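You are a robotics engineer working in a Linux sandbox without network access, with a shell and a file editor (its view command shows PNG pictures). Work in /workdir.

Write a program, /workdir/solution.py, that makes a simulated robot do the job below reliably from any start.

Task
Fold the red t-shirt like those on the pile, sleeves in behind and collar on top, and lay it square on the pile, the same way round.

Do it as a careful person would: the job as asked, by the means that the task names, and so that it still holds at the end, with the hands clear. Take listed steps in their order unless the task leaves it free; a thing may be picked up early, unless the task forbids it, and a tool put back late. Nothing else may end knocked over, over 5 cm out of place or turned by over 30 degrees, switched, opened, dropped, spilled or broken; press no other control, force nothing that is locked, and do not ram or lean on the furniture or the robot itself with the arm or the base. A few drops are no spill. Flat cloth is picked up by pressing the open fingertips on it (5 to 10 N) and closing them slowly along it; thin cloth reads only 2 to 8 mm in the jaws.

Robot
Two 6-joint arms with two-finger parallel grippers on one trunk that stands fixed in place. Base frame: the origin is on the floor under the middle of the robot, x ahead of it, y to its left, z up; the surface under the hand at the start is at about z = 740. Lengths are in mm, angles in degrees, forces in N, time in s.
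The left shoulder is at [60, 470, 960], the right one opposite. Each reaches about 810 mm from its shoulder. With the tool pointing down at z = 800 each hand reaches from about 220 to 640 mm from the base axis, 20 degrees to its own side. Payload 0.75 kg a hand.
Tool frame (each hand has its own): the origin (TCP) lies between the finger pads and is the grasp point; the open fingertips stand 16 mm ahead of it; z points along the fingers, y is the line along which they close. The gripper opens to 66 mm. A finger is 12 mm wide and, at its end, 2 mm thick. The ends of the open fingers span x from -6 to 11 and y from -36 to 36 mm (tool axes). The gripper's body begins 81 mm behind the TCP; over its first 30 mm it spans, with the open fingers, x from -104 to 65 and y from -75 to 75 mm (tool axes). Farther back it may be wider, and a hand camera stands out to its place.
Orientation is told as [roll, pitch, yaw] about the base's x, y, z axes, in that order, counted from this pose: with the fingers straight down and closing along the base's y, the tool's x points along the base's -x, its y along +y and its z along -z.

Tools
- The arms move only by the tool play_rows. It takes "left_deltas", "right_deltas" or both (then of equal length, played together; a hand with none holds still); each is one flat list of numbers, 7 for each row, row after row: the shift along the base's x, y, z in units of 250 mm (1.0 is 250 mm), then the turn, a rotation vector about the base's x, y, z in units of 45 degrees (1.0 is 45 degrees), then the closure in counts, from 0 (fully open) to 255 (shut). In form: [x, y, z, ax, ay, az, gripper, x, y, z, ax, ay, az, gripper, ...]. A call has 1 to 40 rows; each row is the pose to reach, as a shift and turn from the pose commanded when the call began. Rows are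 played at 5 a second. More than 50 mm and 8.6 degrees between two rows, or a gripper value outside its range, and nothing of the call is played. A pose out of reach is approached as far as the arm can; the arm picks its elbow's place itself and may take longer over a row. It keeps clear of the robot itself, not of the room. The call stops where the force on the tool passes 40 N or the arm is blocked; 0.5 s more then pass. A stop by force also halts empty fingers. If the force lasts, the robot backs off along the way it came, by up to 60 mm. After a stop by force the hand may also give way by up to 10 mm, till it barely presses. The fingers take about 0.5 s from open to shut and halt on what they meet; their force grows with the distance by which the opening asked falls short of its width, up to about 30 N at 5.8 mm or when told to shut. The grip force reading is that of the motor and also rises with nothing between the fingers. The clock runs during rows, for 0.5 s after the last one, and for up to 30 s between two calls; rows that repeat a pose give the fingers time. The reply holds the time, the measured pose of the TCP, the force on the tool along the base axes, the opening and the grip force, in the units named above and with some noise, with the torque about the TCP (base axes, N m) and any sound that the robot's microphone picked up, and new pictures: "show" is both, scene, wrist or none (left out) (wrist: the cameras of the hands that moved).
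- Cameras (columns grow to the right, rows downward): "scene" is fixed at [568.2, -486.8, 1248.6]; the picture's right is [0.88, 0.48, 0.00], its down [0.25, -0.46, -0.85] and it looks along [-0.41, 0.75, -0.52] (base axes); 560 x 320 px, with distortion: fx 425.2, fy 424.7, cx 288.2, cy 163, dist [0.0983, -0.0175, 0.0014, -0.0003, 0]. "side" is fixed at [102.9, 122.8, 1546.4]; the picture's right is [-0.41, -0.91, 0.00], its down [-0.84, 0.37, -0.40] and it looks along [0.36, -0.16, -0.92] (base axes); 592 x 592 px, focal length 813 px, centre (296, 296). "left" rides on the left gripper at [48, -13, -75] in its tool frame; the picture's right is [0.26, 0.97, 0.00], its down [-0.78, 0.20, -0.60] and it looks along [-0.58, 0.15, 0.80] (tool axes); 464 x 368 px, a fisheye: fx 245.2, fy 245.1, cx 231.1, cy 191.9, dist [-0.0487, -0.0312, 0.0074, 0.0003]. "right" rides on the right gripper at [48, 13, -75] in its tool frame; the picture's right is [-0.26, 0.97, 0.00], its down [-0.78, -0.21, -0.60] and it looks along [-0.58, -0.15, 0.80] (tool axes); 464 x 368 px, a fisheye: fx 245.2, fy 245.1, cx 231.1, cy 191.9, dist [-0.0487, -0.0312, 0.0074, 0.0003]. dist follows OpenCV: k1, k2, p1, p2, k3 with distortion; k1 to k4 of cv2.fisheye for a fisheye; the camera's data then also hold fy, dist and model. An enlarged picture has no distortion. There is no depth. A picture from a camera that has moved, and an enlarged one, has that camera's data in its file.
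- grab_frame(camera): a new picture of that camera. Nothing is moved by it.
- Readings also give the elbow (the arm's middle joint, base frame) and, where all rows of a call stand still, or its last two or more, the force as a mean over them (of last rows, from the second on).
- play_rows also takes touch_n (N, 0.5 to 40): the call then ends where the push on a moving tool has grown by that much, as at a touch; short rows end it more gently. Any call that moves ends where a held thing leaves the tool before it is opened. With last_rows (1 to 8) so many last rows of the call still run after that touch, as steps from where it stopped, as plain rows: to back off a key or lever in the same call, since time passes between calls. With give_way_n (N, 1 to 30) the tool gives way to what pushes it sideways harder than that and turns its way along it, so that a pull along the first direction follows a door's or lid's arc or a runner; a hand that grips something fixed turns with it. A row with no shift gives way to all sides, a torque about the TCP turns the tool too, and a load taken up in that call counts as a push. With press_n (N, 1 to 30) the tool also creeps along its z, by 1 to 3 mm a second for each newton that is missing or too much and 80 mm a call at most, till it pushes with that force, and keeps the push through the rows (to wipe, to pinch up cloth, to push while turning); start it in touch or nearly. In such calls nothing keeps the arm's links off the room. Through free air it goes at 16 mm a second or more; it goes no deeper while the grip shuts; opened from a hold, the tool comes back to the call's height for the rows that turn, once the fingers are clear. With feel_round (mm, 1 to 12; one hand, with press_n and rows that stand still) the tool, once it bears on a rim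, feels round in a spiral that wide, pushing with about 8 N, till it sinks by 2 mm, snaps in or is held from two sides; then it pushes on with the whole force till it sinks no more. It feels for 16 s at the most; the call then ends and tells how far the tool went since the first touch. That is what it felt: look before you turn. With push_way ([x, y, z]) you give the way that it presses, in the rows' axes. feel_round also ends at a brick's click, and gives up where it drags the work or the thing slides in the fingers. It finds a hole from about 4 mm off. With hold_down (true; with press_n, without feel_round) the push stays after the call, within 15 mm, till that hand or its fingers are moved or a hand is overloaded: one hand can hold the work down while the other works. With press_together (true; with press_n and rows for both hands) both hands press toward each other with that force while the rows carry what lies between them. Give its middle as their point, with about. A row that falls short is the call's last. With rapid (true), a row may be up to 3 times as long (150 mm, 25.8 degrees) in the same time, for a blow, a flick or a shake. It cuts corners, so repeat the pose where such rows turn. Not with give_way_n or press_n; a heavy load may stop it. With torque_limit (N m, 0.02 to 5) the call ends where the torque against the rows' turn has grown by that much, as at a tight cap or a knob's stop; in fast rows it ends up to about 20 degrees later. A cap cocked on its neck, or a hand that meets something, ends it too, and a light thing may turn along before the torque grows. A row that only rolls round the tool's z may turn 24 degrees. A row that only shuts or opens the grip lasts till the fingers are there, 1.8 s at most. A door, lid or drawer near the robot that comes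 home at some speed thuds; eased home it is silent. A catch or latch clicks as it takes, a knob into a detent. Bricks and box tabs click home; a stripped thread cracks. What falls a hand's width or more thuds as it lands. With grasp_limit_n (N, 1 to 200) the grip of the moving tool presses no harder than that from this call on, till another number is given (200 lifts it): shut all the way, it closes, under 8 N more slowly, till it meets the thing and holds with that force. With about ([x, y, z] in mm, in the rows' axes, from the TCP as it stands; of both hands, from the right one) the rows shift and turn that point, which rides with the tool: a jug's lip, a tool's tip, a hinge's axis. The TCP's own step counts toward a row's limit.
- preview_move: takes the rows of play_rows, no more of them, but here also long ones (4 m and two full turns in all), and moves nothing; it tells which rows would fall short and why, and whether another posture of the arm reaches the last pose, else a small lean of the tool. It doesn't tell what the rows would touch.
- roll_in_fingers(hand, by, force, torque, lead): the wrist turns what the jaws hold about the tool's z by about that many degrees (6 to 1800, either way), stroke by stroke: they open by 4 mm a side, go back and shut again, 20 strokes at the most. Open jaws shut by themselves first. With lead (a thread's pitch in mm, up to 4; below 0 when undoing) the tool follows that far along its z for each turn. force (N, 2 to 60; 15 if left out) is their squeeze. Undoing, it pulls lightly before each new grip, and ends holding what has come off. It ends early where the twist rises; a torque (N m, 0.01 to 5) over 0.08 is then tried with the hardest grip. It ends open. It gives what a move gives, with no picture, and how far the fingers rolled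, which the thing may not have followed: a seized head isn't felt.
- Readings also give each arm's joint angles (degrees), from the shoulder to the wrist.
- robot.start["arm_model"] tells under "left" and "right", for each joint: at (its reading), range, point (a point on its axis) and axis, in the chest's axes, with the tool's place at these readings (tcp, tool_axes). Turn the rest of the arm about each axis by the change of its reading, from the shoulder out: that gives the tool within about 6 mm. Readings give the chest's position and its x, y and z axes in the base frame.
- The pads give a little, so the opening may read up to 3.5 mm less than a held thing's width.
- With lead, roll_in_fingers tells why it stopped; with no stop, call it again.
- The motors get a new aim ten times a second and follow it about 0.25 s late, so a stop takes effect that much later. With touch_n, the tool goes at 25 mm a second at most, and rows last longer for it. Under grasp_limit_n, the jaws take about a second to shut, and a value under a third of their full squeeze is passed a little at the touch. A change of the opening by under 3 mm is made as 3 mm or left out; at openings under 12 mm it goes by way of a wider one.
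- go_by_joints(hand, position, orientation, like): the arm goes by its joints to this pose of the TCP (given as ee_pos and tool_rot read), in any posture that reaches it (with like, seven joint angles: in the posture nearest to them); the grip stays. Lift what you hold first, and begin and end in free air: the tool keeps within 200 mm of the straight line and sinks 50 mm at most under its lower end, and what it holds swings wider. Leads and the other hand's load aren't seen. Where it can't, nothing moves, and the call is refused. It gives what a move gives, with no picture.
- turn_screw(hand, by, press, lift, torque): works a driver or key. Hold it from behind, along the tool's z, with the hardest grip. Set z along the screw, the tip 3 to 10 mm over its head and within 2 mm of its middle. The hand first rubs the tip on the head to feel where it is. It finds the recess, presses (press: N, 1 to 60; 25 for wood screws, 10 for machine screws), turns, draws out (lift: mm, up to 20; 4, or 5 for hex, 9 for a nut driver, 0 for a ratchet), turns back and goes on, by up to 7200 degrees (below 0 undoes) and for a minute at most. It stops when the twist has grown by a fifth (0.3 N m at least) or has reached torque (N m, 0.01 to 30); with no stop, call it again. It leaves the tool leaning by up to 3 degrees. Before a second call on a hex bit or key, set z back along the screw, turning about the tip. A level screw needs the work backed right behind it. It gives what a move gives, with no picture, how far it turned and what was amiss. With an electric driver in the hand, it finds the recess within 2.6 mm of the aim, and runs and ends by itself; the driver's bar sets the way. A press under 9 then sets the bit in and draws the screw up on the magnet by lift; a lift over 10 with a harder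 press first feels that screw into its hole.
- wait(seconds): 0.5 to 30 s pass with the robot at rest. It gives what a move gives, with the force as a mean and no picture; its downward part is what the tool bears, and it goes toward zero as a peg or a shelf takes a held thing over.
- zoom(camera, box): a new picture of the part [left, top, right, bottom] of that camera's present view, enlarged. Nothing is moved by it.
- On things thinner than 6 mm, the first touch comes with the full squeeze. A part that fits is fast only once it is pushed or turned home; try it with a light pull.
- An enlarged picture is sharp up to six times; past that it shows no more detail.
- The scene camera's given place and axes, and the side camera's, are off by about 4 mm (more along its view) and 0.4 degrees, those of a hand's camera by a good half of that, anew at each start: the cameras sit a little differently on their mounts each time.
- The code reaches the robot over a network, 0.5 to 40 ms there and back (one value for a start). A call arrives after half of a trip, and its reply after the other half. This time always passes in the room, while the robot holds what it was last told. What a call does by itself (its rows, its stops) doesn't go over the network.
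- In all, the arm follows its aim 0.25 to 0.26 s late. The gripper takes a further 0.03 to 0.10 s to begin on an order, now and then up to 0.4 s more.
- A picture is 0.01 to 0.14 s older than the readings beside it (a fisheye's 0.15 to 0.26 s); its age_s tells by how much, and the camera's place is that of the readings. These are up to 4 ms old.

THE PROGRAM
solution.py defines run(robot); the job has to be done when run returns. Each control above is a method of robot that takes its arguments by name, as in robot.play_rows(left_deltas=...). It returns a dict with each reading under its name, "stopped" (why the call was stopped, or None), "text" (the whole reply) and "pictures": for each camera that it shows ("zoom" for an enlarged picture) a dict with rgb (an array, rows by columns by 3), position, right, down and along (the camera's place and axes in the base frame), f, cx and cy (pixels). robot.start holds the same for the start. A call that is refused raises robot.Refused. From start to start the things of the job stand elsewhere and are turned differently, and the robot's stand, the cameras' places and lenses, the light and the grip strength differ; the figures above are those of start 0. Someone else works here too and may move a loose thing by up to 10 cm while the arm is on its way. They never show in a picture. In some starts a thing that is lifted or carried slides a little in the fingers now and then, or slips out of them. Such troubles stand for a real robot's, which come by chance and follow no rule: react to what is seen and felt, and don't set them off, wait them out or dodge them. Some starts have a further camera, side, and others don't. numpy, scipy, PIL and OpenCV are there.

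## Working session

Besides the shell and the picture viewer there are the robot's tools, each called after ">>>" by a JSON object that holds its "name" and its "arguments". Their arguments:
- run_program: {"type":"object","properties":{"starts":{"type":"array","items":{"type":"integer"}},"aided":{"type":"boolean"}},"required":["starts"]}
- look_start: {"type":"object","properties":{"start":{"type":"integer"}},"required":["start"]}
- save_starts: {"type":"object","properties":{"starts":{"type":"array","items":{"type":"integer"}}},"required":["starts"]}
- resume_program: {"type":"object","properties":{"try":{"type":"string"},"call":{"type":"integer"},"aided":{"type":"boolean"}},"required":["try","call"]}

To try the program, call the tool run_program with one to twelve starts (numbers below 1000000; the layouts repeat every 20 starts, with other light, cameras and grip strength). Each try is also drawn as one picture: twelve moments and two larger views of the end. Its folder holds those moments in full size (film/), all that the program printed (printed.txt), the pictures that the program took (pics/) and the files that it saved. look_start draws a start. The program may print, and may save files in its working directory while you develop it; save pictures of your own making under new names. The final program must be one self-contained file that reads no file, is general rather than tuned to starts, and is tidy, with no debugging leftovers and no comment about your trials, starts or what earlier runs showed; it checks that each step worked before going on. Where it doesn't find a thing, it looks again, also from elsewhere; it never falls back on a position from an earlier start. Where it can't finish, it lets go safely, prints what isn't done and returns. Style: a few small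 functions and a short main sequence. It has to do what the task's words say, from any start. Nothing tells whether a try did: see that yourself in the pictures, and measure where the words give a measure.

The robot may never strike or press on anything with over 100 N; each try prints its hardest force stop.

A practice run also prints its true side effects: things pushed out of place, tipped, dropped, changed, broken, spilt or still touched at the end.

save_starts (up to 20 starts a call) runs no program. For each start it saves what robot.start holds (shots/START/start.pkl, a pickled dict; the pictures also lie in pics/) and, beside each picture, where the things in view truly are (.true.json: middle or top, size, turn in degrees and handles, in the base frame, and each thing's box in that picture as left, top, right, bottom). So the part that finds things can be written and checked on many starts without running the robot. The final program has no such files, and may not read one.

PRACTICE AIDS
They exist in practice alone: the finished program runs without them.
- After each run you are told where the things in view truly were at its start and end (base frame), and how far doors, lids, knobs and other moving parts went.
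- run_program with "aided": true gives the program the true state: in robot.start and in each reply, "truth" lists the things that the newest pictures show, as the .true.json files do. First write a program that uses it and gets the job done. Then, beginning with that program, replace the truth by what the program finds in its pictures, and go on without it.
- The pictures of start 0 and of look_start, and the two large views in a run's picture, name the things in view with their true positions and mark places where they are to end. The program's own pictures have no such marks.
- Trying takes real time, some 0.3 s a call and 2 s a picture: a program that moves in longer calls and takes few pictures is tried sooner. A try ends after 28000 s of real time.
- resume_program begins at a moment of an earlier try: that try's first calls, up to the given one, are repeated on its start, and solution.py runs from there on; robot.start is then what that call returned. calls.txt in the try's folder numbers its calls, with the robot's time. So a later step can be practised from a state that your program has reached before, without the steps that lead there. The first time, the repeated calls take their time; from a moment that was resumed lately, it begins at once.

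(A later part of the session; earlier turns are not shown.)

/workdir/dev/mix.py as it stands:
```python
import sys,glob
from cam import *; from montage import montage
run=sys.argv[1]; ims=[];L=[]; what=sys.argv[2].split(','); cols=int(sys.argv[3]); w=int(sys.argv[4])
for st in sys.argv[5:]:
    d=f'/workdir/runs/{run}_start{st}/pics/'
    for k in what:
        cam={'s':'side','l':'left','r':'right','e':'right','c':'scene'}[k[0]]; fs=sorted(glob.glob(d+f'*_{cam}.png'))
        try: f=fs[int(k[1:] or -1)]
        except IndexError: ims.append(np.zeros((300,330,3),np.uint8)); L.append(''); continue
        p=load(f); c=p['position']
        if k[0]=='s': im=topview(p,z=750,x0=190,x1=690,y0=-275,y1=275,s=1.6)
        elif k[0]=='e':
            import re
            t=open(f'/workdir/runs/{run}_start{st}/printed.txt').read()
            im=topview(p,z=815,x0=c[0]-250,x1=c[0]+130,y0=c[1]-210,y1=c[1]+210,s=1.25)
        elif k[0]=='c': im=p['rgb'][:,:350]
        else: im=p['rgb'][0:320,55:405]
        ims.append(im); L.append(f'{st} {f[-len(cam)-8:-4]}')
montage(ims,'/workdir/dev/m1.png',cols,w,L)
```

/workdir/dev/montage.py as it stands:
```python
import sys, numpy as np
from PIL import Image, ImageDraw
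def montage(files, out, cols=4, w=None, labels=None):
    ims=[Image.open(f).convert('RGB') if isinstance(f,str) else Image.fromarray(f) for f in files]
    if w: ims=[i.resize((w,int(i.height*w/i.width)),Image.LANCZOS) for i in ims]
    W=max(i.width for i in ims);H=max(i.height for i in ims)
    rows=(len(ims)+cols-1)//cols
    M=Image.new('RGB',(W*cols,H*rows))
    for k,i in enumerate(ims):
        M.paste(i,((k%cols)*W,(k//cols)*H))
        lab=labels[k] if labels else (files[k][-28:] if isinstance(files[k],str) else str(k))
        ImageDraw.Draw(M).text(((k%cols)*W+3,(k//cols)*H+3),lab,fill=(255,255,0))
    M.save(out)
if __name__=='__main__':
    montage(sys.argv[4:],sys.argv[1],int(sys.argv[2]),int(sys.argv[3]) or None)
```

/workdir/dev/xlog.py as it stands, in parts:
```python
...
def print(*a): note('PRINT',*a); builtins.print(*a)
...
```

```bash
cd /workdir/dev; head -1 ../runs/028_start4/log.txt; grep -v "^  survey\|TRUE" ../runs/028_start4/log.txt | cut -c1-170 | sed -n 2,75p; python3 mix.py 028 s1,s2,s3,s4,s5,s6 6 300 4 39
```

```text
{'rho': 1.4, 'arc': 0.8, 'squeeze': 0, 'bow': -18, 'last': 16, 'twist': 0.95, 'late': 3, 'sleeve': 4, 'wide': 6, 'taut': 3, 'crease': 78}
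survey [188.9  -0.2  -0.1] {} None seen 1.0
  slide:594 t=7.6 l aim=[558.1 279.1 848.    0.1   0.    0. ] lag=[ -7.6   0.3 -15.4] F=[0.2, -0.1, -2.9] gap=0.0
  slide:594 t=7.6 r aim=[299.4 182.7 848.    0.1   0.    0. ] lag=[  0.4  -8.  -27.1] F=[0.3, 1.6, -1.5] gap=0.0
survey [227.8 111.8  -2.2] {} None seen 1.0
  pinch_once:618 t=14.2 r aim=[ 548.3 -147.4  778.3  -32.    -2.1   -3.4] lag=[-1.8  1.1  0.1] F=[-1.3, -1.9, 0.6] gap=37.8
  pinch_once:618 t=14.2 l aim=[247.6 -50.  778.3  -2.2  -0.2  -4. ] lag=[-5.7  5.4 -1.5] F=[-2.4, 6.6, 1.2] gap=38.2
near right [ 545.6 -151.7] [-4.9 -0.4]
near left [247.4 -55.1] [-7.6 -6.5]
  pinch_once:627 t=15.7 r aim=[ 545.2 -148.9  758.3  -32.    -2.1   -3.4] lag=[-3.2 -0.1  1.8] F=[0.4, 0.5, 1.1] gap=37.8
  pinch_once:627 t=15.7 l aim=[245.7 -61.9 759.8  -2.2  -0.2  -4. ] lag=[-4.5  4.4 -1.9] F=[-3.6, 5.6, 1.6] gap=38.2
  pinch_once:627 t=17.1 r aim=[ 546.6 -147.8  736.3  -32.    -2.1   -3.4] lag=[-5.7 -2.2  4.7] F=[-8.7, -5.5, 8.1] gap=38.5
  pinch_once:627 t=17.1 l aim=[244.6 -60.9 738.2  -2.2  -0.2  -4. ] lag=[-4.6  4.   1.4] F=[-2.8, 6.7, 4.3] gap=38.0
  bear_down:576 t=18.0 l aim=[244.6 -60.9 733.5  -2.2  -0.2  -4. ] lag=[-4.5  3.5  5.9] F=[-1.9, 1.2, 10.6] gap=37.0
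  pinch_once:629 t=20.6 r aim=[ 546.6 -147.8  735.3  -32.    -2.1   -3.4] lag=[-0.4  1.2  6.1] F=[-0.6, -1.0, 10.0] gap=2.5
  pinch_once:629 t=20.6 l aim=[244.6 -60.9 732.5  -2.2  -0.2  -4. ] lag=[-1.9  0.5  7.6] F=[-2.2, 2.7, 9.1] gap=2.0
  pinch_once:630 t=21.6 r aim=[ 543.4 -147.8  751.   -32.    -2.1   -3.4] lag=[-3.8 -3.  -9.3] F=[6.8, 4.1, 0.2] gap=2.5
  pinch_once:630 t=21.6 l aim=[240.1 -56.5 751.   -2.2  -0.2  -4. ] lag=[ -3.6   4.1 -10.8] F=[3.8, -8.1, -1.0] gap=2.0
pinch right 2.5 shift [-4.9 -0.4] lean [-2.1 -3.4] skew [-0.2 -0.1 -0.3]
pinch left 2.0 shift [-7.6 -6.5] lean [-0.2 -4. ] skew [-2.   1.5  2.8]
  fold:686 t=23.1 r aim=[ 533.7 -230.8  755.   -29.8    0.     0. ] lag=[ -7.3   0.8 -10.7] F=[4.1, 3.0, -2.0] gap=2.5
  fold:686 t=23.1 l aim=[ 217.4 -148.5  755.     0.     0.     0. ] lag=[ 1.6  4.6 -0.4] F=[0.1, -0.6, 1.3] gap=2.0
  fold:689 t=26.7 r aim=[533.7  78.  760.   38.8   0.    0. ] lag=[ 1.6 -6.2 -2. ] F=[0.2, 0.1, 2.0] gap=2.5
  fold:689 t=26.7 l aim=[217.4 -16.5 757.    0.    0.   25. ] lag=[-5.7  5.  -8. ] F=[2.5, -4.9, -2.5] gap=2.0
  let_go:652 t=29.1 r aim=[521.8  98.8 868.   38.8   0.    0. ] lag=[ -2.  -10.  -29.1] F=[0.2, 1.0, -2.6] gap=22.5
  let_go:652 t=29.1 l aim=[217.4   7.5 865.    0.    0.    0. ] lag=[-1.6  6.4 -7.8] F=[0.3, 2.7, -1.1] gap=22.0
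survey [195.5  14.   -1.5] {'right': array([76. , 76.7])} None seen 0.94
  slide:594 t=39.3 r aim=[ 553.4 -130.7  848.     1.5    0.     0. ] lag=[ -6.2  -0.4 -19.6] F=[5.1, 3.1, -1.5] gap=0.0
  slide:594 t=39.3 l aim=[ 299.4 -128.7  848.     1.5    0.     0. ] lag=[  0.6   8.4 -20.8] F=[2.4, -4.4, -1.0] gap=0.0
survey [ 235.1 -114.5    1.5] {'right': array([78.3, 83. ])} None seen 1.0
  pinch_once:618 t=45.2 l aim=[558.7 140.8 779.8  31.3  -2.7   3. ] lag=[-5.9 -0.8 -0.3] F=[-3.6, 2.6, 0.9] gap=37.8
  pinch_once:618 t=45.2 r aim=[256.9  47.1 779.8   1.5  -0.1   4. ] lag=[ 1.  -4.1  3.1] F=[0.2, 0.2, 0.8] gap=37.8
near left [556.1 145.1] [-13.5  -7.5]
near right [256.7  52.1] [-6.6 -1.1]
  pinch_once:627 t=46.7 l aim=[551.2 134.1 758.6  31.3  -2.7   3. ] lag=[-1.   2.7  2.4] F=[0.4, -0.1, 1.4] gap=37.8
  pinch_once:627 t=46.7 r aim=[249.4  50.  758.3   1.5  -0.1   4. ] lag=[-3.8 -5.1 -0.9] F=[-2.9, -6.3, 0.8] gap=37.8
  pinch_once:627 t=48.0 l aim=[546.2 130.6 736.3  31.3  -2.7   3. ] lag=[-1.3  3.6  4.8] F=[-3.7, 2.3, 4.7] gap=38.0
  pinch_once:627 t=48.0 r aim=[254.2  51.  737.3   1.5  -0.1   4. ] lag=[-0.6 -2.8  4. ] F=[-2.0, -3.9, 6.5] gap=37.5
  bear_down:576 t=49.0 l aim=[546.2 130.6 732.   31.3  -2.7   3. ] lag=[-1.   3.3  9. ] F=[-5.6, 3.3, 10.4] gap=38.2
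  bear_down:576 t=49.9 r aim=[254.2  51.  733.8   1.5  -0.1   4. ] lag=[-0.5 -2.7  7.4] F=[-1.9, -4.5, 8.4] gap=37.2
  pinch_once:629 t=56.7 l aim=[546.2 130.6 731.   31.3  -2.7   3. ] lag=[1.8 0.4 9.9] F=[0.2, -0.1, 9.9] gap=2.5
  pinch_once:629 t=56.7 r aim=[254.2  51.  732.7   1.5  -0.1   4. ] lag=[-0.2 -1.6  8.3] F=[-1.2, -2.5, 9.8] gap=6.0
  pinch_once:630 t=58.1 l aim=[545.2 133.3 751.   31.3  -2.7   3. ] lag=[-3.6  2.3 -9.6] F=[5.9, -4.3, -0.1] gap=2.5
  pinch_once:630 t=58.1 r aim=[250.3  45.9 751.    1.5  -0.1   4. ] lag=[-2.6 -4.2 -9.1] F=[3.1, 6.7, 0.5] gap=2.0
pinch left 2.5 shift [-13.5  -7.5] lean [-2.7  3. ] skew [-0.8  1.2  3.6]
pinch right 2.0 shift [-6.6 -1.1] lean [-0.1  4. ] skew [-0.1 -0.7 -0.6]
  fold:686 t=59.9 l aim=[525.1 222.9 755.   29.8   0.    0. ] lag=[-6.9 -0.4 -9.3] F=[5.8, -3.4, -1.7] gap=2.2
  fold:686 t=59.9 r aim=[218.4 140.9 755.    0.    0.    0. ] lag=[ 2.7 -6.3  0. ] F=[0.5, 0.0, 0.7] gap=2.0
  fold:689 t=63.4 l aim=[525.1 -85.9 765.  -38.8   0.    0. ] lag=[0.8 4.7 0.9] F=[0.3, -0.7, 2.1] gap=2.2
  fold:689 t=63.4 r aim=[218.4   8.9 757.    0.    0.  -25. ] lag=[-4.9 -5.1 -8.2] F=[2.5, 4.3, -2.9] gap=2.0
  let_go:652 t=66.2 l aim=[ 513.2 -106.7  873.   -38.8    0.     0. ] lag=[ -1.2   8.  -30.1] F=[0.1, 0.5, -1.6] gap=22.2
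  let_go:652 t=66.2 r aim=[218.4 -15.1 865.    0.    0.    0. ] lag=[-0.9 -8.2 -9.2] F=[1.2, -0.7, -1.6] gap=22.0
survey [ 156.6 -224.6   32.8] {'right': array([103. ,  85.5]), 'left': array([89.8, 81.3])} None seen 0.65
survey [ 243.4 -260.2   47.9] {'right': array([82. , 80.6]), 'left': array([77.8, 73.6])} None seen 0.68
PRINT fold_side: the shirt does not lie as it should; trying again.
  stand_clear:831 t=75.0 l aim=[ 380.  220. 1000.    0.    0.    0.] lag=[-5.2  0.   2.2] F=[-2.8, 1.4, -1.7] gap=24.0
  stand_clear:831 t=75.0 r aim=[ 380. -220. 1000.    0.    0.    0.] lag=[-1.2  0.2  0.6] F=[-3.2, -0.8, -0.7] gap=23.8
survey [ 333.7 -381.    49.3] {'right': array([78.3, 83. ])} None seen 0.23
survey [ 329.2 -368.    45.1] {'right': array([82. , 84.7])} None seen 0.38
PRINT The shirt is not folded and not on the pile: the shirt does not lie as it should.
  stand_clear:831 t=81.0 l aim=[ 380.  220. 1000.    0.    0.    0.] lag=[-2.  -0.6  1.3] F=[-1.6, 1.0, -0.6] gap=24.0
  stand_clear:831 t=81.0 r aim=[ 380. -220. 1000.    0.    0.    0.] lag=[-2.8 -1.2  1.4] F=[-3.4, -1.6, -0.2] gap=24.0
```

View /workdir/dev/m1.png

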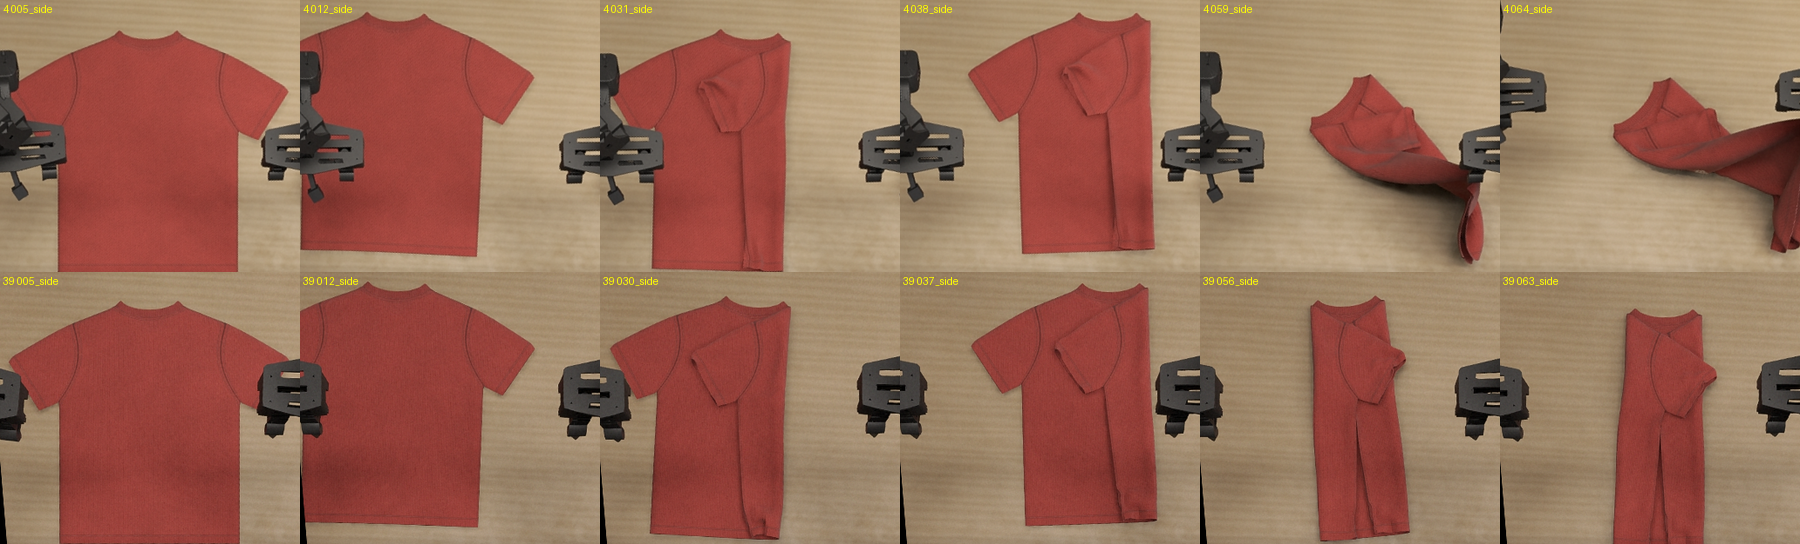

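View /workdir/runs/028_start4/film.png

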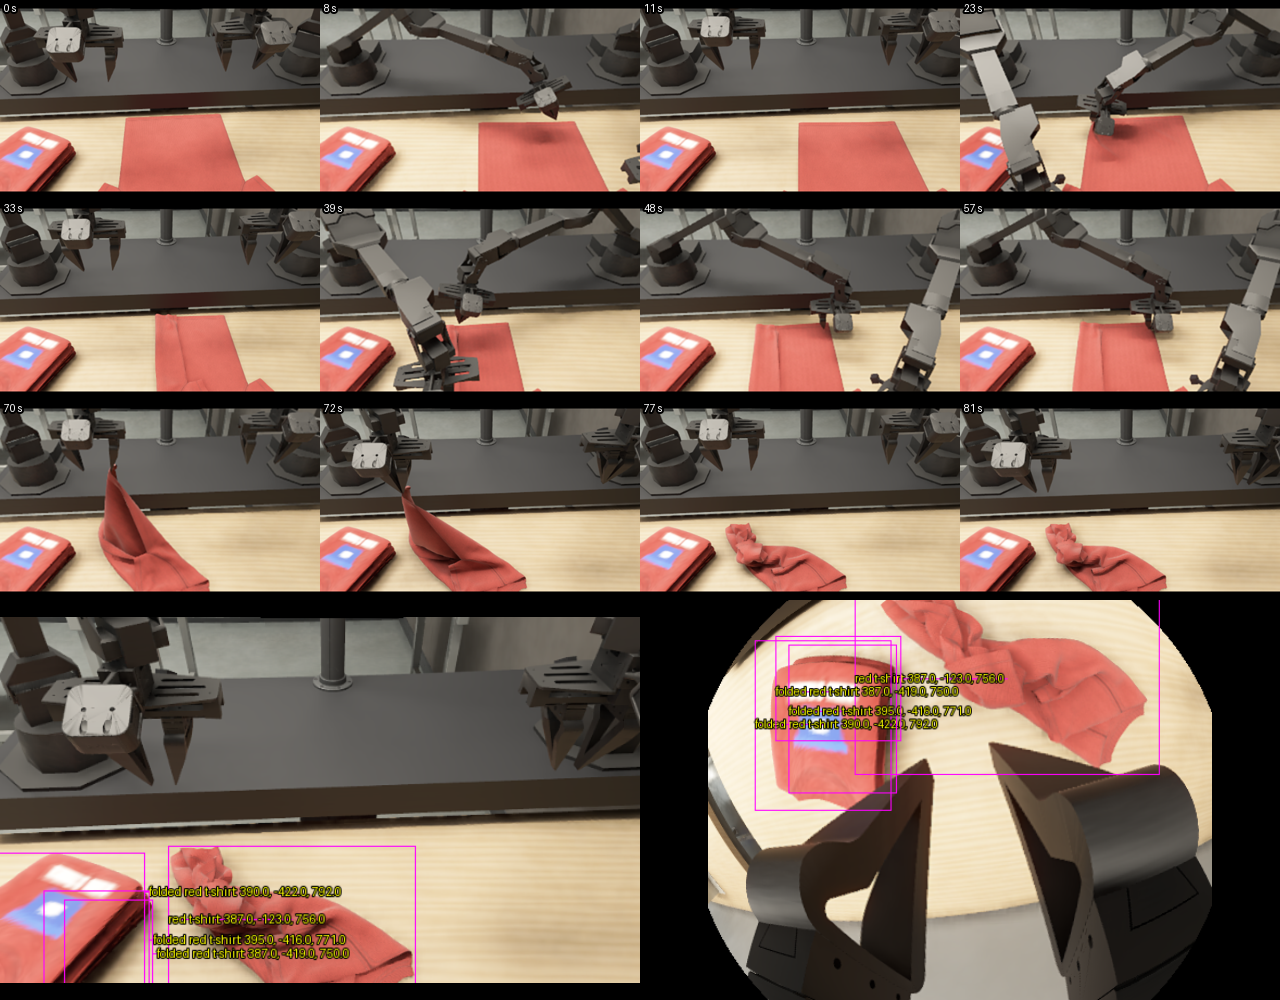

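```bash
cd /workdir/dev; python3 - <<'E'
import glob,re,numpy as np
rows=[]
for f in sorted(glob.glob('/workdir/runs/*/log.txt')):
    last=None;prev=None
    for l in open(f):
        m=re.match(r'\s+(\w+):(\d+) t=([\d.]+)(?:/\d+)? (\w) aim=.*F=\[(.*)\] gap=([\d.]+)',l)
        if not m: continue
        t=float(m[3])
        if t!=last: prev,last=last,t
        g=float(m[6])
        if 'pinch' in m[1] and g<12 and prev and t-prev>2.0: rows.append((t-prev,f.split('/')[3],m[4],t,g,m[5]))
d=np.array([r[0] for r in rows]); print(len(d),np.histogram(d,[2,2.5,3,3.5,4,5,6,8,20]))
for r in rows:
    if r[0]>3.6: print(np.round(r[0],1),*r[1:])
E
ls ../runs/028_start4/pics | grep right.png | tr '\n' ' '; python3 montage.py m1.png 4 440 $(ls ../runs/028_start4/pics/*right.png | tail -6 | head -4) $(ls ../runs/028_start4/pics/*left.png | tail -4 | head -2)  $(ls ../runs/028_start4/pics/*scene.png | tail -4 | head -2)
```

```text
882 (array([231, 231,  46,   8,   6,  16, 314,  30]), array([ 2. ,  2.5,  3. ,  3.5,  4. ,  5. ,  6. ,  8. , 20. ]))
7.0 009_start1 l 59.5 4.8 -0.9, 2.7, 8.1
7.0 009_start1 r 59.5 4.5 -0.8, -1.6, 11.3
7.2 009_start139 r 26.2 2.3 -1.0, -0.5, 9.2
7.2 009_start139 l 26.2 2.3 -3.1, 3.8, 10.0
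7.9 009_start139 r 71.0 2.3 1.6, 1.8, 5.3
7.0 009_start17 l 59.5 5.4 -4.7, 2.9, 8.6
7.0 009_start17 r 59.5 2.1 0.8, 2.7, 7.2
7.1 009_start17 l 93.8 8.1 2.4, 2.7, 14.4
7.1 009_start17 r 93.8 6.8 1.5, -2.9, 10.3
7.4 009_start19 l 59.4 2.3 0.1, 0.5, 8.2
7.4 009_start19 r 59.4 3.1 -2.0, -6.9, 9.4
7.1 009_start19 l 94.0 2.7 -2.4, 1.8, 10.1
7.1 009_start19 r 94.0 8.2 0.8, 0.6, 12.3
9.3 009_start24 r 28.9 3.0 0.8, 0.3, 11.6
9.3 009_start24 l 28.9 2.9 -1.7, 3.6, 10.0
6.7 009_start24 l 61.8 3.1 -0.6, 1.1, 12.0
6.7 009_start24 r 61.8 5.5 -0.5, -4.5, 12.5
6.9 009_start24 l 97.2 3.6 -0.9, 3.1, 18.0
6.9 009_start24 r 97.2 7.9 1.2, -2.5, 16.6
12.4 009_start29 r 32.1 3.1 -1.3, -1.5, 3.9
12.4 009_start29 l 32.1 2.5 -1.4, 5.3, 8.4
9.6 009_start39 l 88.4 8.1 1.0, 0.6, 11.5
9.6 009_start39 r 88.4 7.3 0.4, -1.8, 9.8
7.1 010_start119 l 52.4 2.4 -4.3, 2.6, 5.0
7.1 010_start119 r 52.4 4.9 0.2, -1.2, 6.3
7.1 010_start119 l 100.3 0.0 -0.8, -1.2, 1.7
7.1 010_start119 r 100.3 1.0 -0.1, -1.0, 3.8
7.5 010_start13 r 25.7 2.3 0.3, 0.8, 6.5
7.5 010_start13 l 25.7 7.0 0.2, 0.9, 8.8
7.2 010_start13 l 97.4 0.0 -1.4, 3.3, 5.7
7.2 010_start13 r 97.4 7.4 -1.2, -1.0, 5.6
7.9 010_start139 l 54.3 2.3 -2.8, 1.1, 5.6
7.9 010_start139 r 54.3 3.1 -0.5, -1.8, 7.1
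7.5 010_start17 l 53.7 2.7 0.7, -1.0, 6.5
7.5 010_start17 r 53.7 2.2 0.0, -0.5, 5.1
8.2 010_start17 l 105.0 3.9 -0.3, 0.0, 6.1
8.2 010_start17 r 105.0 3.1 -0.4, -2.2, 4.9
7.3 010_start19 r 25.2 2.3 4.1, 3.1, 7.5
7.3 010_start19 l 25.2 2.0 -3.8, 5.9, 7.0
7.6 010_start19 l 62.6 3.9 0.5, -1.1, 8.2
7.6 010_start19 r 62.6 6.2 -2.3, -2.8, 6.7
10.4 010_start19 l 113.0 0.0 -1.0, 1.8, 3.6
10.4 010_start19 r 113.0 3.1 -0.8, -3.3, 4.8
16.5 010_start19 l 134.2 0.0 -0.9, 0.1, 2.1
7.3 010_start19 l 146.2 3.5 0.9, -1.6, 5.2
7.4 010_start29 r 26.1 2.2 -3.1, -2.8, 7.4
7.4 010_start29 l 26.1 2.5 -2.6, 5.7, 9.2
7.0 010_start29 l 58.0 2.2 -3.2, 3.7, 9.4
7.0 010_start29 r 58.0 5.0 -0.3, -2.7, 7.2
11.8 010_start29 l 111.0 2.0 -0.5, 0.1, 9.3
11.8 010_start29 r 111.0 3.4 0.6, -1.6, 7.4
7.3 010_start29 l 123.1 3.9 -0.5, 3.3, 10.0
11.7 010_start39 l 58.0 2.2 -2.6, 0.9, 6.4
11.7 010_start39 r 58.0 6.5 -0.2, -1.5, 7.1
11.8 010_start39 l 129.8 0.0 1.4, 0.2, 4.6
7.2 010_start59 r 25.8 2.3 0.6, 0.1, 4.9
7.2 010_start59 l 25.8 2.3 -1.4, 1.8, 9.0
7.1 011_start11 r 26.4 2.4 -2.1, -2.0, 7.7
7.1 011_start11 l 26.4 2.7 1.5, -4.5, 10.2
7.2 011_start11 l 63.5 2.4 -6.4, 5.3, 8.6
7.2 011_start11 r 63.5 2.2 -0.8, -4.9, 8.0
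7.6 011_start11 l 91.6 2.2 -0.8, 1.9, 4.9
7.6 011_start11 r 91.6 8.4 -2.4, -8.3, 12.5
5.8 011_start119 l 56.7 2.4 0.3, -0.4, 8.1
5.8 011_start119 r 56.7 2.4 -1.4, -4.3, 8.7
7.0 011_start119 l 79.7 2.4 -0.3, 0.1, 4.2
7.0 011_start119 r 79.7 2.4 -0.2, -1.9, 4.9
7.1 011_start13 l 55.9 4.0 0.2, -0.4, 7.7
7.1 011_start13 r 55.9 4.1 -0.2, -2.9, 11.5
7.0 011_start13 l 80.2 4.9 1.1, 2.6, 9.5
7.0 011_start13 r 80.2 6.1 -1.5, -3.2, 12.1
7.4 011_start139 l 54.1 2.7 -0.3, 0.1, 7.1
7.4 011_start139 r 54.1 6.2 1.9, 2.7, 8.0
7.2 011_start14 r 26.2 3.4 -2.2, -0.7, 8.8
7.2 011_start14 l 26.2 3.1 -1.5, 1.8, 8.2
7.0 011_start17 r 26.1 2.7 1.8, 0.1, 7.2
7.0 011_start17 l 26.1 3.1 -1.4, 3.4, 7.4
7.1 011_start17 l 58.6 5.2 -0.2, 0.4, 6.8
7.1 011_start17 r 58.6 4.2 0.9, 2.4, 7.8
6.5 011_start24 l 53.4 2.3 -0.4, -0.3, 7.9
6.5 011_start24 r 53.4 2.2 1.4, 3.0, 9.8
7.0 011_start29 r 26.3 2.5 0.5, -0.1, 9.3
7.0 011_start29 l 26.3 4.8 1.9, -0.3, 13.3
8.6 011_start59 r 28.1 2.3 3.0, 1.5, 6.9
8.6 011_start59 l 28.1 2.3 -1.9, 1.7, 7.7
7.3 012_start1 l 84.2 1.2 -0.2, 0.0, 7.7
7.3 012_start1 r 84.2 0.0 2.2, 0.3, 5.6
7.0 012_start1 r 96.2 2.8 2.6, 1.1, 7.1
6.1 012_start11 r 22.5 3.2 -1.3, -1.5, 7.2
6.1 012_start11 l 22.5 2.4 -1.6, 0.3, 9.5
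4.0 012_start119 l 48.5 2.4 3.0, -1.3, 8.9
4.0 012_start119 r 48.5 2.1 1.3, 2.9, 11.8
6.9 012_start119 l 79.7 0.0 -0.2, 0.0, 5.0
6.9 012_start119 r 79.7 0.0 1.3, 0.7, 6.3
6.9 012_start13 l 80.5 0.7 2.4, -1.1, 7.7
6.9 012_start13 r 80.5 0.0 -1.7, -2.0, 7.9
7.1 012_start13 r 99.6 2.2 -0.2, 1.0, 6.6
7.5 012_start139 l 53.0 2.3 2.9, -1.0, 7.9
7.5 012_start139 r 53.0 2.3 -2.2, -5.5, 5.5
7.0 012_start139 r 91.8 3.1 2.2, 2.7, 7.3
9.0 012_start14 l 67.3 2.5 -2.7, 2.6, 6.4
9.0 012_start14 r 67.3 7.3 1.2, 0.5, 13.2
7.3 012_start14 l 95.2 1.4 -0.2, 0.8, 5.7
7.3 012_start14 r 95.2 0.0 -0.4, 1.7, 8.6
7.5 012_start17 l 56.3 3.3 -2.1, 2.2, 7.2
7.5 012_start17 r 56.3 2.9 1.0, 2.6, 6.5
7.2 012_start19 l 86.0 0.0 3.1, -1.8, 5.5
7.2 012_start19 r 86.0 2.0 3.1, 2.9, 6.0
11.9 012_start39 l 57.9 2.2 0.3, -0.2, 7.7
11.9 012_start39 r 57.9 6.5 0.1, 0.3, 13.0
6.7 012_start39 l 93.6 2.2 0.5, 0.0, 6.7
7.7 013_start10 r 24.1 2.2 0.3, 0.6, 6.0
7.7 013_start10 l 24.1 0.0 -0.8, 4.9, 9.1
7.1 013_start12 r 23.4 4.6 -3.4, -2.2, 8.3
7.1 013_start12 l 23.4 3.4 -0.7, 3.7, 12.6
7.0 013_start15 r 22.0 2.7 -4.8, -2.4, 6.6
7.0 013_start15 l 22.0 2.4 -1.7, 4.1, 8.5
6.9 013_start15 l 55.3 0.0 -1.1, 0.6, 8.1
6.9 013_start15 r 55.3 7.2 0.8, 2.1, 9.7
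7.0 013_start15 l 67.6 4.8 -1.1, 2.0, 7.6
5.0 013_start18 r 20.8 2.3 -1.5, -2.1, 7.9
5.0 013_start18 l 20.8 2.9 -1.4, 3.9, 14.3
7.2 013_start18 l 59.2 2.6 -1.1, 1.1, 7.5
7.2 013_start18 r 59.2 2.6 -2.2, -6.6, 7.9
7.4 013_start4 l 56.2 2.0 -1.4, 1.2, 7.2
7.4 013_start4 r 56.2 2.8 0.4, -0.9, 9.4
7.0 013_start7 r 22.3 2.2 0.8, -0.4, 8.6
7.0 013_start7 l 22.3 2.2 0.7, -3.3, 9.0
7.7 013_start7 l 56.9 2.2 -2.4, 3.7, 7.8
7.7 013_start7 r 56.9 2.2 -2.8, -3.4, 9.9
6.7 013_start8 l 64.8 0.0 -2.4, 1.6, 4.3
7.1 013_start8 l 77.7 2.1 3.4, -1.4, 9.3
6.9 013_start9 r 22.0 2.7 0.2, 1.4, 8.5
6.9 013_start9 l 22.0 2.4 -2.0, 3.9, 11.7
7.3 013_start9 l 60.1 3.8 -2.2, 1.3, 10.3
7.3 013_start9 r 60.1 6.8 -0.5, -0.6, 10.5
6.7 013_start9 l 87.1 3.0 1.5, 0.7, 11.9
6.7 013_start9 r 87.1 1.6 -0.2, -1.5, 8.3
7.0 014_start12 l 51.9 3.0 -3.7, 3.7, 9.1
7.0 014_start12 r 51.9 4.6 -0.5, -0.5, 11.5
6.0 014_start14 r 39.0 3.6 -3.0, -3.8, 6.2
6.0 014_start14 l 39.0 1.4 -3.3, 7.2, 6.2
6.7 014_start14 l 51.6 5.9 0.4, -1.9, 10.5
7.0 014_start14 l 91.1 5.3 1.1, -0.9, 7.5
7.0 014_start14 r 91.1 5.9 -1.8, -1.9, 9.1
7.1 014_start15 r 23.2 6.0 -0.5, -0.9, 5.8
7.1 014_start15 l 23.2 5.4 0.5, 0.9, 11.3
7.5 014_start15 l 57.8 2.7 0.1, 0.5, 8.5
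7.5 014_start15 r 57.8 3.3 -2.5, -5.8, 8.3
7.3 014_start3 r 23.4 2.6 -1.5, 0.0, 10.0
7.3 014_start3 l 23.4 1.8 -0.6, 1.0, 11.3
5.4 014_start31 r 21.8 2.4 -2.6, -3.3, 8.5
5.4 014_start31 l 21.8 2.4 -2.3, 7.5, 7.0
4.2 014_start4 l 49.6 2.2 1.0, 0.7, 7.1
4.2 014_start4 r 49.6 2.5 -2.6, -5.9, 6.9
6.9 014_start7 l 52.4 2.8 -0.8, 2.6, 7.0
6.9 014_start7 r 52.4 6.4 -2.6, -3.8, 11.0
6.9 014_start79 l 53.5 3.3 -2.5, 3.1, 7.8
6.9 014_start79 r 53.5 2.0 -3.4, -5.5, 9.9
6.8 014_start8 l 54.3 5.3 -1.4, 1.7, 7.6
6.8 014_start8 r 54.3 4.0 -2.7, -6.1, 14.8
6.9 016_start10 r 24.3 2.2 -0.7, -0.8, 8.7
6.9 016_start10 l 24.3 0.0 -1.5, 6.3, 9.4
7.1 016_start12 r 23.6 6.1 -1.9, -1.0, 9.2
7.1 016_start12 l 23.6 1.9 -1.2, 3.5, 12.4
9.3 016_start12 l 59.3 3.0 -1.0, 1.6, 12.0
9.3 016_start12 r 59.3 7.6 -1.8, -4.1, 10.5
6.9 016_start15 r 24.1 5.4 1.0, 1.7, 8.3
6.9 016_start15 l 24.1 1.8 -1.5, 5.2, 9.1
7.2 016_start30 r 24.6 2.7 1.4, 0.7, 9.2
7.2 016_start30 l 24.6 1.9 -1.9, 4.0, 8.8
7.4 016_start32 l 52.1 3.1 -2.1, 0.8, 8.7
7.4 016_start32 r 52.1 2.4 -0.7, -1.9, 11.4
5.6 016_start37 r 22.9 2.5 -0.4, -1.0, 7.5
5.6 016_start37 l 22.9 2.1 -2.8, 7.0, 8.7
7.8 016_start52 r 24.0 6.4 -2.8, -1.0, 6.5
7.8 016_start52 l 24.0 2.3 -1.8, 4.7, 11.9
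6.9 016_start52 l 57.6 2.3 -1.7, 1.3, 9.1
6.9 016_start52 r 57.6 5.5 -1.8, -1.9, 10.8
6.8 016_start55 r 62.0 8.0 -1.4, -4.0, 10.6
7.3 016_start57 r 23.4 2.2 -2.1, -2.5, 5.4
7.3 016_start57 l 23.4 1.9 -1.3, 3.3, 8.0
6.8 017_start0 l 54.3 2.4 3.4, -1.0, 9.3
6.8 017_start0 r 54.3 0.0 -1.2, -1.9, 9.4
6.6 017_start0 r 65.9 2.5 -0.8, -4.0, 5.9
7.2 017_start1 r 23.5 2.2 -1.3, -0.1, 7.2
7.2 017_start1 l 23.5 1.2 -1.6, 2.8, 10.3
7.9 017_start14 r 36.7 6.2 0.8, -0.7, 9.0
7.9 017_start14 l 36.7 2.5 -2.0, 4.8, 7.1
7.0 017_start14 l 70.9 3.4 -2.8, 2.9, 6.1
7.0 017_start14 r 70.9 6.2 -0.8, -2.1, 13.2
7.0 017_start16 r 23.4 2.4 -3.7, -1.7, 7.7
7.0 017_start16 l 23.4 6.2 -0.3, 0.8, 8.3
7.0 017_start16 l 57.5 5.1 2.6, -0.5, 6.4
7.0 017_start16 r 57.5 6.4 -2.7, -2.8, 13.2
7.3 017_start5 r 27.8 3.2 -3.1, -1.0, 6.1
7.3 017_start5 l 27.8 2.2 -1.4, 2.4, 10.4
7.2 017_start6 l 53.0 2.3 -2.6, 4.2, 7.4
7.2 017_start6 r 53.0 6.1 0.7, 3.4, 8.1
6.0 017_start8 r 26.1 2.5 -3.9, -3.1, 6.0
6.0 017_start8 l 26.1 2.7 -0.2, 2.3, 7.6
6.9 017_start8 l 60.1 6.7 -2.0, 1.6, 10.1
6.9 017_start8 r 60.1 2.5 -2.0, -4.7, 8.0
7.0 019_start11 l 53.3 5.4 2.2, -0.3, 7.4
7.0 019_start11 r 53.3 2.4 -1.2, -3.0, 10.4
7.4 019_start12 r 23.7 3.4 -1.4, -0.4, 8.9
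7.4 019_start12 l 23.7 8.0 -0.1, 2.0, 14.1
7.2 019_start14 l 69.3 6.2 -1.7, 1.3, 6.1
7.2 019_start14 r 69.3 2.5 -2.1, -3.2, 9.9
7.3 019_start15 r 23.3 2.7 -3.0, -2.7, 6.4
7.3 019_start15 l 23.3 7.5 -0.4, 2.8, 10.4
7.2 019_start15 l 58.0 2.4 -3.1, 3.0, 8.1
7.2 019_start15 r 58.0 6.9 -1.9, -4.1, 8.0
5.1 019_start17 l 51.7 7.9 0.5, -0.8, 2.9
5.1 019_start17 r 51.7 7.6 1.7, 6.3, 3.0
7.4 019_start18 r 23.8 2.4 3.5, 2.3, 9.3
7.4 019_start18 l 23.8 2.3 0.5, -2.6, 14.0
7.0 019_start18 l 57.4 2.3 -4.1, 2.7, 8.0
7.0 019_start18 r 57.4 5.3 -0.3, 0.3, 8.8
7.4 019_start3 l 57.0 2.4 -3.2, 2.1, 5.5
7.4 019_start3 r 57.0 6.8 0.1, -1.6, 10.9
6.9 019_start7 r 23.2 5.3 -1.1, -1.2, 9.8
6.9 019_start7 l 23.2 2.2 -0.1, -2.2, 7.6
7.5 020_start18 r 24.2 2.6 -2.6, -0.5, 6.7
7.5 020_start18 l 24.2 2.0 -3.3, 5.6, 11.3
7.1 020_start22 r 25.1 3.1 -3.1, -0.9, 7.6
7.1 020_start22 l 25.1 2.4 0.1, -0.9, 12.8
7.1 020_start22 l 67.5 2.4 -0.4, 1.5, 8.6
7.1 020_start22 r 67.5 2.6 0.8, 2.3, 7.9
6.9 020_start23 r 23.2 2.4 -1.1, -0.4, 8.8
6.9 020_start23 l 23.2 5.1 -0.5, 0.4, 11.3
6.9 020_start23 l 57.1 2.4 0.2, 0.0, 9.2
6.9 020_start23 r 57.1 7.3 -0.9, -3.3, 10.1
7.5 020_start24 r 26.6 2.4 -4.5, -1.1, 6.1
7.5 020_start24 l 26.6 1.8 -2.6, 2.6, 8.5
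6.9 020_start24 l 60.2 2.6 -1.0, 1.3, 7.4
6.9 020_start24 r 60.2 4.8 -2.1, -4.0, 8.3
7.2 020_start27 l 53.8 2.3 1.0, 0.4, 6.6
7.2 020_start27 r 53.8 7.0 -2.7, -4.5, 10.0
7.3 020_start28 l 53.2 2.4 -2.2, 2.7, 5.9
7.3 020_start28 r 53.2 2.4 -0.1, 0.1, 14.0
7.1 020_start37 r 23.6 2.5 1.7, 0.0, 7.8
7.1 020_start37 l 23.6 7.2 -1.9, 2.8, 10.1
7.1 021_start18 l 55.2 2.4 -0.8, -0.3, 7.8
7.1 021_start18 r 55.2 6.4 0.3, -1.9, 9.8
3.7 021_start22 r 21.4 3.3 -1.2, 0.3, 8.2
3.7 021_start22 l 21.4 2.0 -0.7, 0.8, 10.6
7.1 021_start24 r 25.9 2.3 -2.4, 0.1, 7.9
7.1 021_start24 l 25.9 2.2 0.5, -1.3, 12.2
7.4 021_start24 l 59.9 2.4 -1.2, 1.3, 8.2
7.4 021_start24 r 59.9 6.2 -0.1, 1.0, 10.1
7.0 021_start27 l 53.8 2.3 -0.1, 1.1, 8.9
7.0 021_start27 r 53.8 6.4 -3.5, -5.7, 10.2
6.7 021_start28 r 23.7 2.4 -2.6, -1.2, 10.6
6.7 021_start28 l 23.7 6.6 -2.8, 5.8, 12.4
6.8 021_start28 l 57.3 3.1 -4.0, 2.7, 6.4
6.8 021_start28 r 57.3 8.8 -1.8, -6.4, 13.8
7.3 021_start29 l 54.1 2.5 4.8, -0.8, 10.4
7.3 021_start29 r 54.1 2.2 -0.3, 2.1, 10.6
7.7 021_start31 r 23.7 2.4 -3.7, -1.7, 8.3
7.7 021_start31 l 23.7 2.0 -2.6, 4.9, 6.6
7.1 021_start31 l 57.7 2.4 3.2, -1.0, 6.9
7.1 021_start31 r 57.7 3.2 -1.3, -0.8, 10.7
7.0 021_start32 r 23.0 3.1 -1.5, -1.6, 8.0
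7.0 021_start32 l 23.0 2.0 -1.4, 4.2, 10.6
6.9 021_start32 l 56.7 2.7 -1.7, 0.5, 7.7
6.9 021_start32 r 56.7 6.1 -2.1, -4.6, 10.9
7.1 021_start37 r 23.1 2.5 -0.7, 0.1, 5.6
7.1 021_start37 l 23.1 7.0 -1.1, 1.7, 10.3
7.0 021_start37 l 58.1 3.6 0.0, 0.7, 8.2
7.0 021_start37 r 58.1 8.6 0.1, 2.0, 12.3
11.9 022_start13 r 28.8 6.8 -0.6, 0.1, 6.5
11.9 022_start13 l 28.8 2.3 -2.5, 5.8, 6.6
7.1 022_start13 l 67.8 2.3 -1.3, 1.4, 5.5
7.1 022_start13 r 67.8 7.2 -1.8, -6.2, 9.5
7.0 022_start20 r 24.5 4.6 -4.8, -1.8, 7.8
7.0 022_start20 l 24.5 1.8 -2.1, 4.1, 8.0
6.9 022_start20 l 61.0 2.3 -0.9, 1.2, 5.6
6.9 022_start20 r 61.0 4.4 -1.1, -1.7, 6.3
7.8 022_start25 r 25.4 6.0 1.3, 1.3, 7.0
7.8 022_start25 l 25.4 1.8 -2.0, 2.8, 9.5
12.2 022_start25 l 66.0 3.0 -3.9, 2.3, 5.6
12.2 022_start25 r 66.0 2.2 -0.8, -2.8, 4.6
6.9 022_start35 r 25.2 2.4 3.1, 2.0, 9.8
6.9 022_start35 l 25.2 1.7 -1.6, 4.4, 12.0
7.0 022_start39 r 23.9 5.2 1.2, 0.7, 7.2
7.0 022_start39 l 23.9 1.9 -0.7, 2.0, 7.3
7.4 022_start39 l 58.7 2.5 -2.9, 3.2, 5.7
7.4 022_start39 r 58.7 0.9 -1.6, -2.6, 5.5
6.7 022_start50 r 24.4 4.9 -0.9, -1.0, 6.7
6.7 022_start50 l 24.4 0.0 -0.9, 2.7, 9.8
6.9 022_start50 l 36.7 2.3 -2.3, 5.7, 5.9
7.3 022_start52 l 53.8 2.3 -1.9, 1.3, 8.3
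7.3 022_start52 r 53.8 6.4 0.5, 0.4, 9.9
7.2 022_start55 r 24.0 2.1 -2.8, -2.1, 5.9
7.2 022_start55 l 24.0 2.2 -2.1, 6.7, 8.5
6.5 022_start55 r 67.5 2.7 0.4, 1.2, 9.4
7.1 022_start57 r 24.4 2.2 -0.3, -1.6, 7.2
7.1 022_start57 l 24.4 0.0 -0.6, 0.5, 11.9
6.9 022_start57 l 36.7 1.9 -1.6, 4.2, 6.5
7.3 023_start1 l 56.7 2.5 -2.0, 2.3, 7.0
7.3 023_start1 r 56.7 2.8 -0.6, -1.2, 10.5
7.3 023_start11 r 25.4 2.4 -4.0, -3.0, 7.5
7.3 023_start11 l 25.4 2.2 -2.9, 4.9, 8.9
7.0 023_start3 r 25.5 2.4 -3.9, -2.1, 8.8
7.0 023_start3 l 25.5 2.2 -0.6, -1.5, 10.7
7.2 023_start3 l 60.8 2.6 0.4, 0.7, 9.3
7.2 023_start3 r 60.8 6.8 -0.4, 0.7, 11.1
7.5 023_start5 r 28.7 2.5 -0.2, 1.5, 9.5
7.5 023_start5 l 28.7 2.5 -2.1, 5.3, 9.5
5.3 023_start5 l 64.8 7.5 0.7, 0.1, 4.4
5.3 023_start5 r 64.8 7.5 -1.2, -3.0, 2.0
6.9 023_start6 r 24.7 2.4 -2.9, -2.7, 5.8
6.9 023_start6 l 24.7 6.4 -1.6, 2.2, 9.9
7.2 023_start7 l 55.5 2.5 -0.4, 0.8, 8.8
7.2 023_start7 r 55.5 2.0 -1.6, -3.4, 9.2
7.0 023_start8 r 25.8 5.3 -3.9, -1.5, 9.4
7.0 023_start8 l 25.8 7.2 -0.2, 2.7, 13.8
7.2 023_start8 l 61.3 4.9 -0.3, -0.1, 6.4
7.2 023_start8 r 61.3 5.5 -2.9, -4.4, 13.3
6.9 023_start9 r 25.2 2.7 -3.2, -1.5, 7.1
6.9 023_start9 l 25.2 2.4 -2.3, 3.0, 8.6
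7.3 023_start9 l 59.8 2.7 -3.8, 1.5, 6.5
7.3 023_start9 r 59.8 7.0 -0.6, -3.5, 8.2
7.5 027_start1004 r 25.3 2.4 -2.3, -0.8, 5.9
7.5 027_start1004 l 25.3 1.6 1.2, -2.3, 12.8
7.0 027_start219 r 25.0 2.5 -3.4, -2.0, 7.4
7.0 027_start219 l 25.0 6.3 -0.1, 1.6, 11.7
6.8 027_start219 l 60.7 2.5 -4.5, 3.6, 6.0
6.8 027_start219 r 60.7 7.0 -2.3, -4.4, 11.6
7.4 027_start221 r 25.4 6.6 0.7, 0.2, 7.5
7.4 027_start221 l 25.4 2.3 -0.5, 0.4, 10.3
7.3 027_start222 l 57.6 2.2 -2.4, 3.4, 7.3
7.3 027_start222 r 57.6 0.0 -0.8, -1.9, 9.5
7.1 027_start3006 l 56.5 3.4 -1.9, 0.9, 5.7
7.1 027_start3006 r 56.5 2.3 1.0, -0.2, 7.4
7.0 027_start4007 r 24.5 4.7 -2.0, -0.6, 5.8
7.0 027_start4007 l 24.5 5.0 -2.8, 5.7, 11.2
6.9 027_start4007 l 59.1 2.5 -2.3, 2.2, 5.4
6.9 027_start4007 r 59.1 7.8 -0.8, -0.2, 13.1
6.6 027_start6009 r 24.2 4.2 -3.9, -1.6, 7.5
6.6 027_start6009 l 24.2 6.5 -0.7, 3.4, 11.5
7.1 027_start6009 l 60.4 2.5 1.8, -0.9, 9.5
7.1 027_start6009 r 60.4 2.8 -1.3, -4.5, 7.8
5.9 027_start8011 r 26.1 2.5 -3.9, -2.6, 5.3
5.9 027_start8011 l 26.1 0.0 -3.7, 6.0, 7.7
7.2 027_start8011 l 39.6 2.5 -0.9, 0.9, 8.2
6.9 027_start8011 l 75.1 2.2 -5.2, 3.4, 6.3
6.9 027_start8011 r 75.1 5.0 -1.1, -3.4, 10.5
5.9 027_start9012 r 24.7 2.6 -4.4, -3.2, 4.7
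5.9 027_start9012 l 24.7 0.0 -2.8, 4.6, 4.3
12.3 027_start9012 l 73.0 2.3 -1.5, 1.1, 6.2
12.3 027_start9012 r 73.0 2.6 -1.2, -3.8, 7.8
7.0 028_start10 r 25.1 4.6 -2.7, -1.2, 8.2
7.0 028_start10 l 25.1 0.0 -0.4, -0.3, 10.9
7.3 028_start17 l 56.2 2.4 -1.4, 0.4, 5.7
7.3 028_start17 r 56.2 6.1 -0.4, -2.1, 9.2
6.9 028_start22 r 64.3 4.4 -0.5, -1.9, 9.7
6.9 028_start28 r 24.6 2.4 0.8, 0.2, 9.6
6.9 028_start28 l 24.6 2.1 -2.1, 5.1, 9.2
4.3 028_start3 r 22.7 2.4 -4.5, -3.1, 7.7
4.3 028_start3 l 22.7 2.0 -2.7, 6.4, 9.3
7.1 028_start3 l 57.2 2.8 -3.4, 1.7, 5.9
7.1 028_start3 r 57.2 7.6 -2.2, -4.6, 8.6
6.8 028_start4 l 56.7 2.5 0.2, -0.1, 9.9
6.8 028_start4 r 56.7 6.0 -1.2, -2.5, 9.8
6.8 028_start6 l 35.0 0.0 -0.3, 0.7, 9.6
7.3 028_start6 l 48.5 3.8 -0.8, 2.8, 7.2
000_right.png 003_right.png 010_right.png 014_right.png 029_right.png 036_right.png 041_right.png 057_right.png 062_right.png 068_right.png 073_right.png 
```

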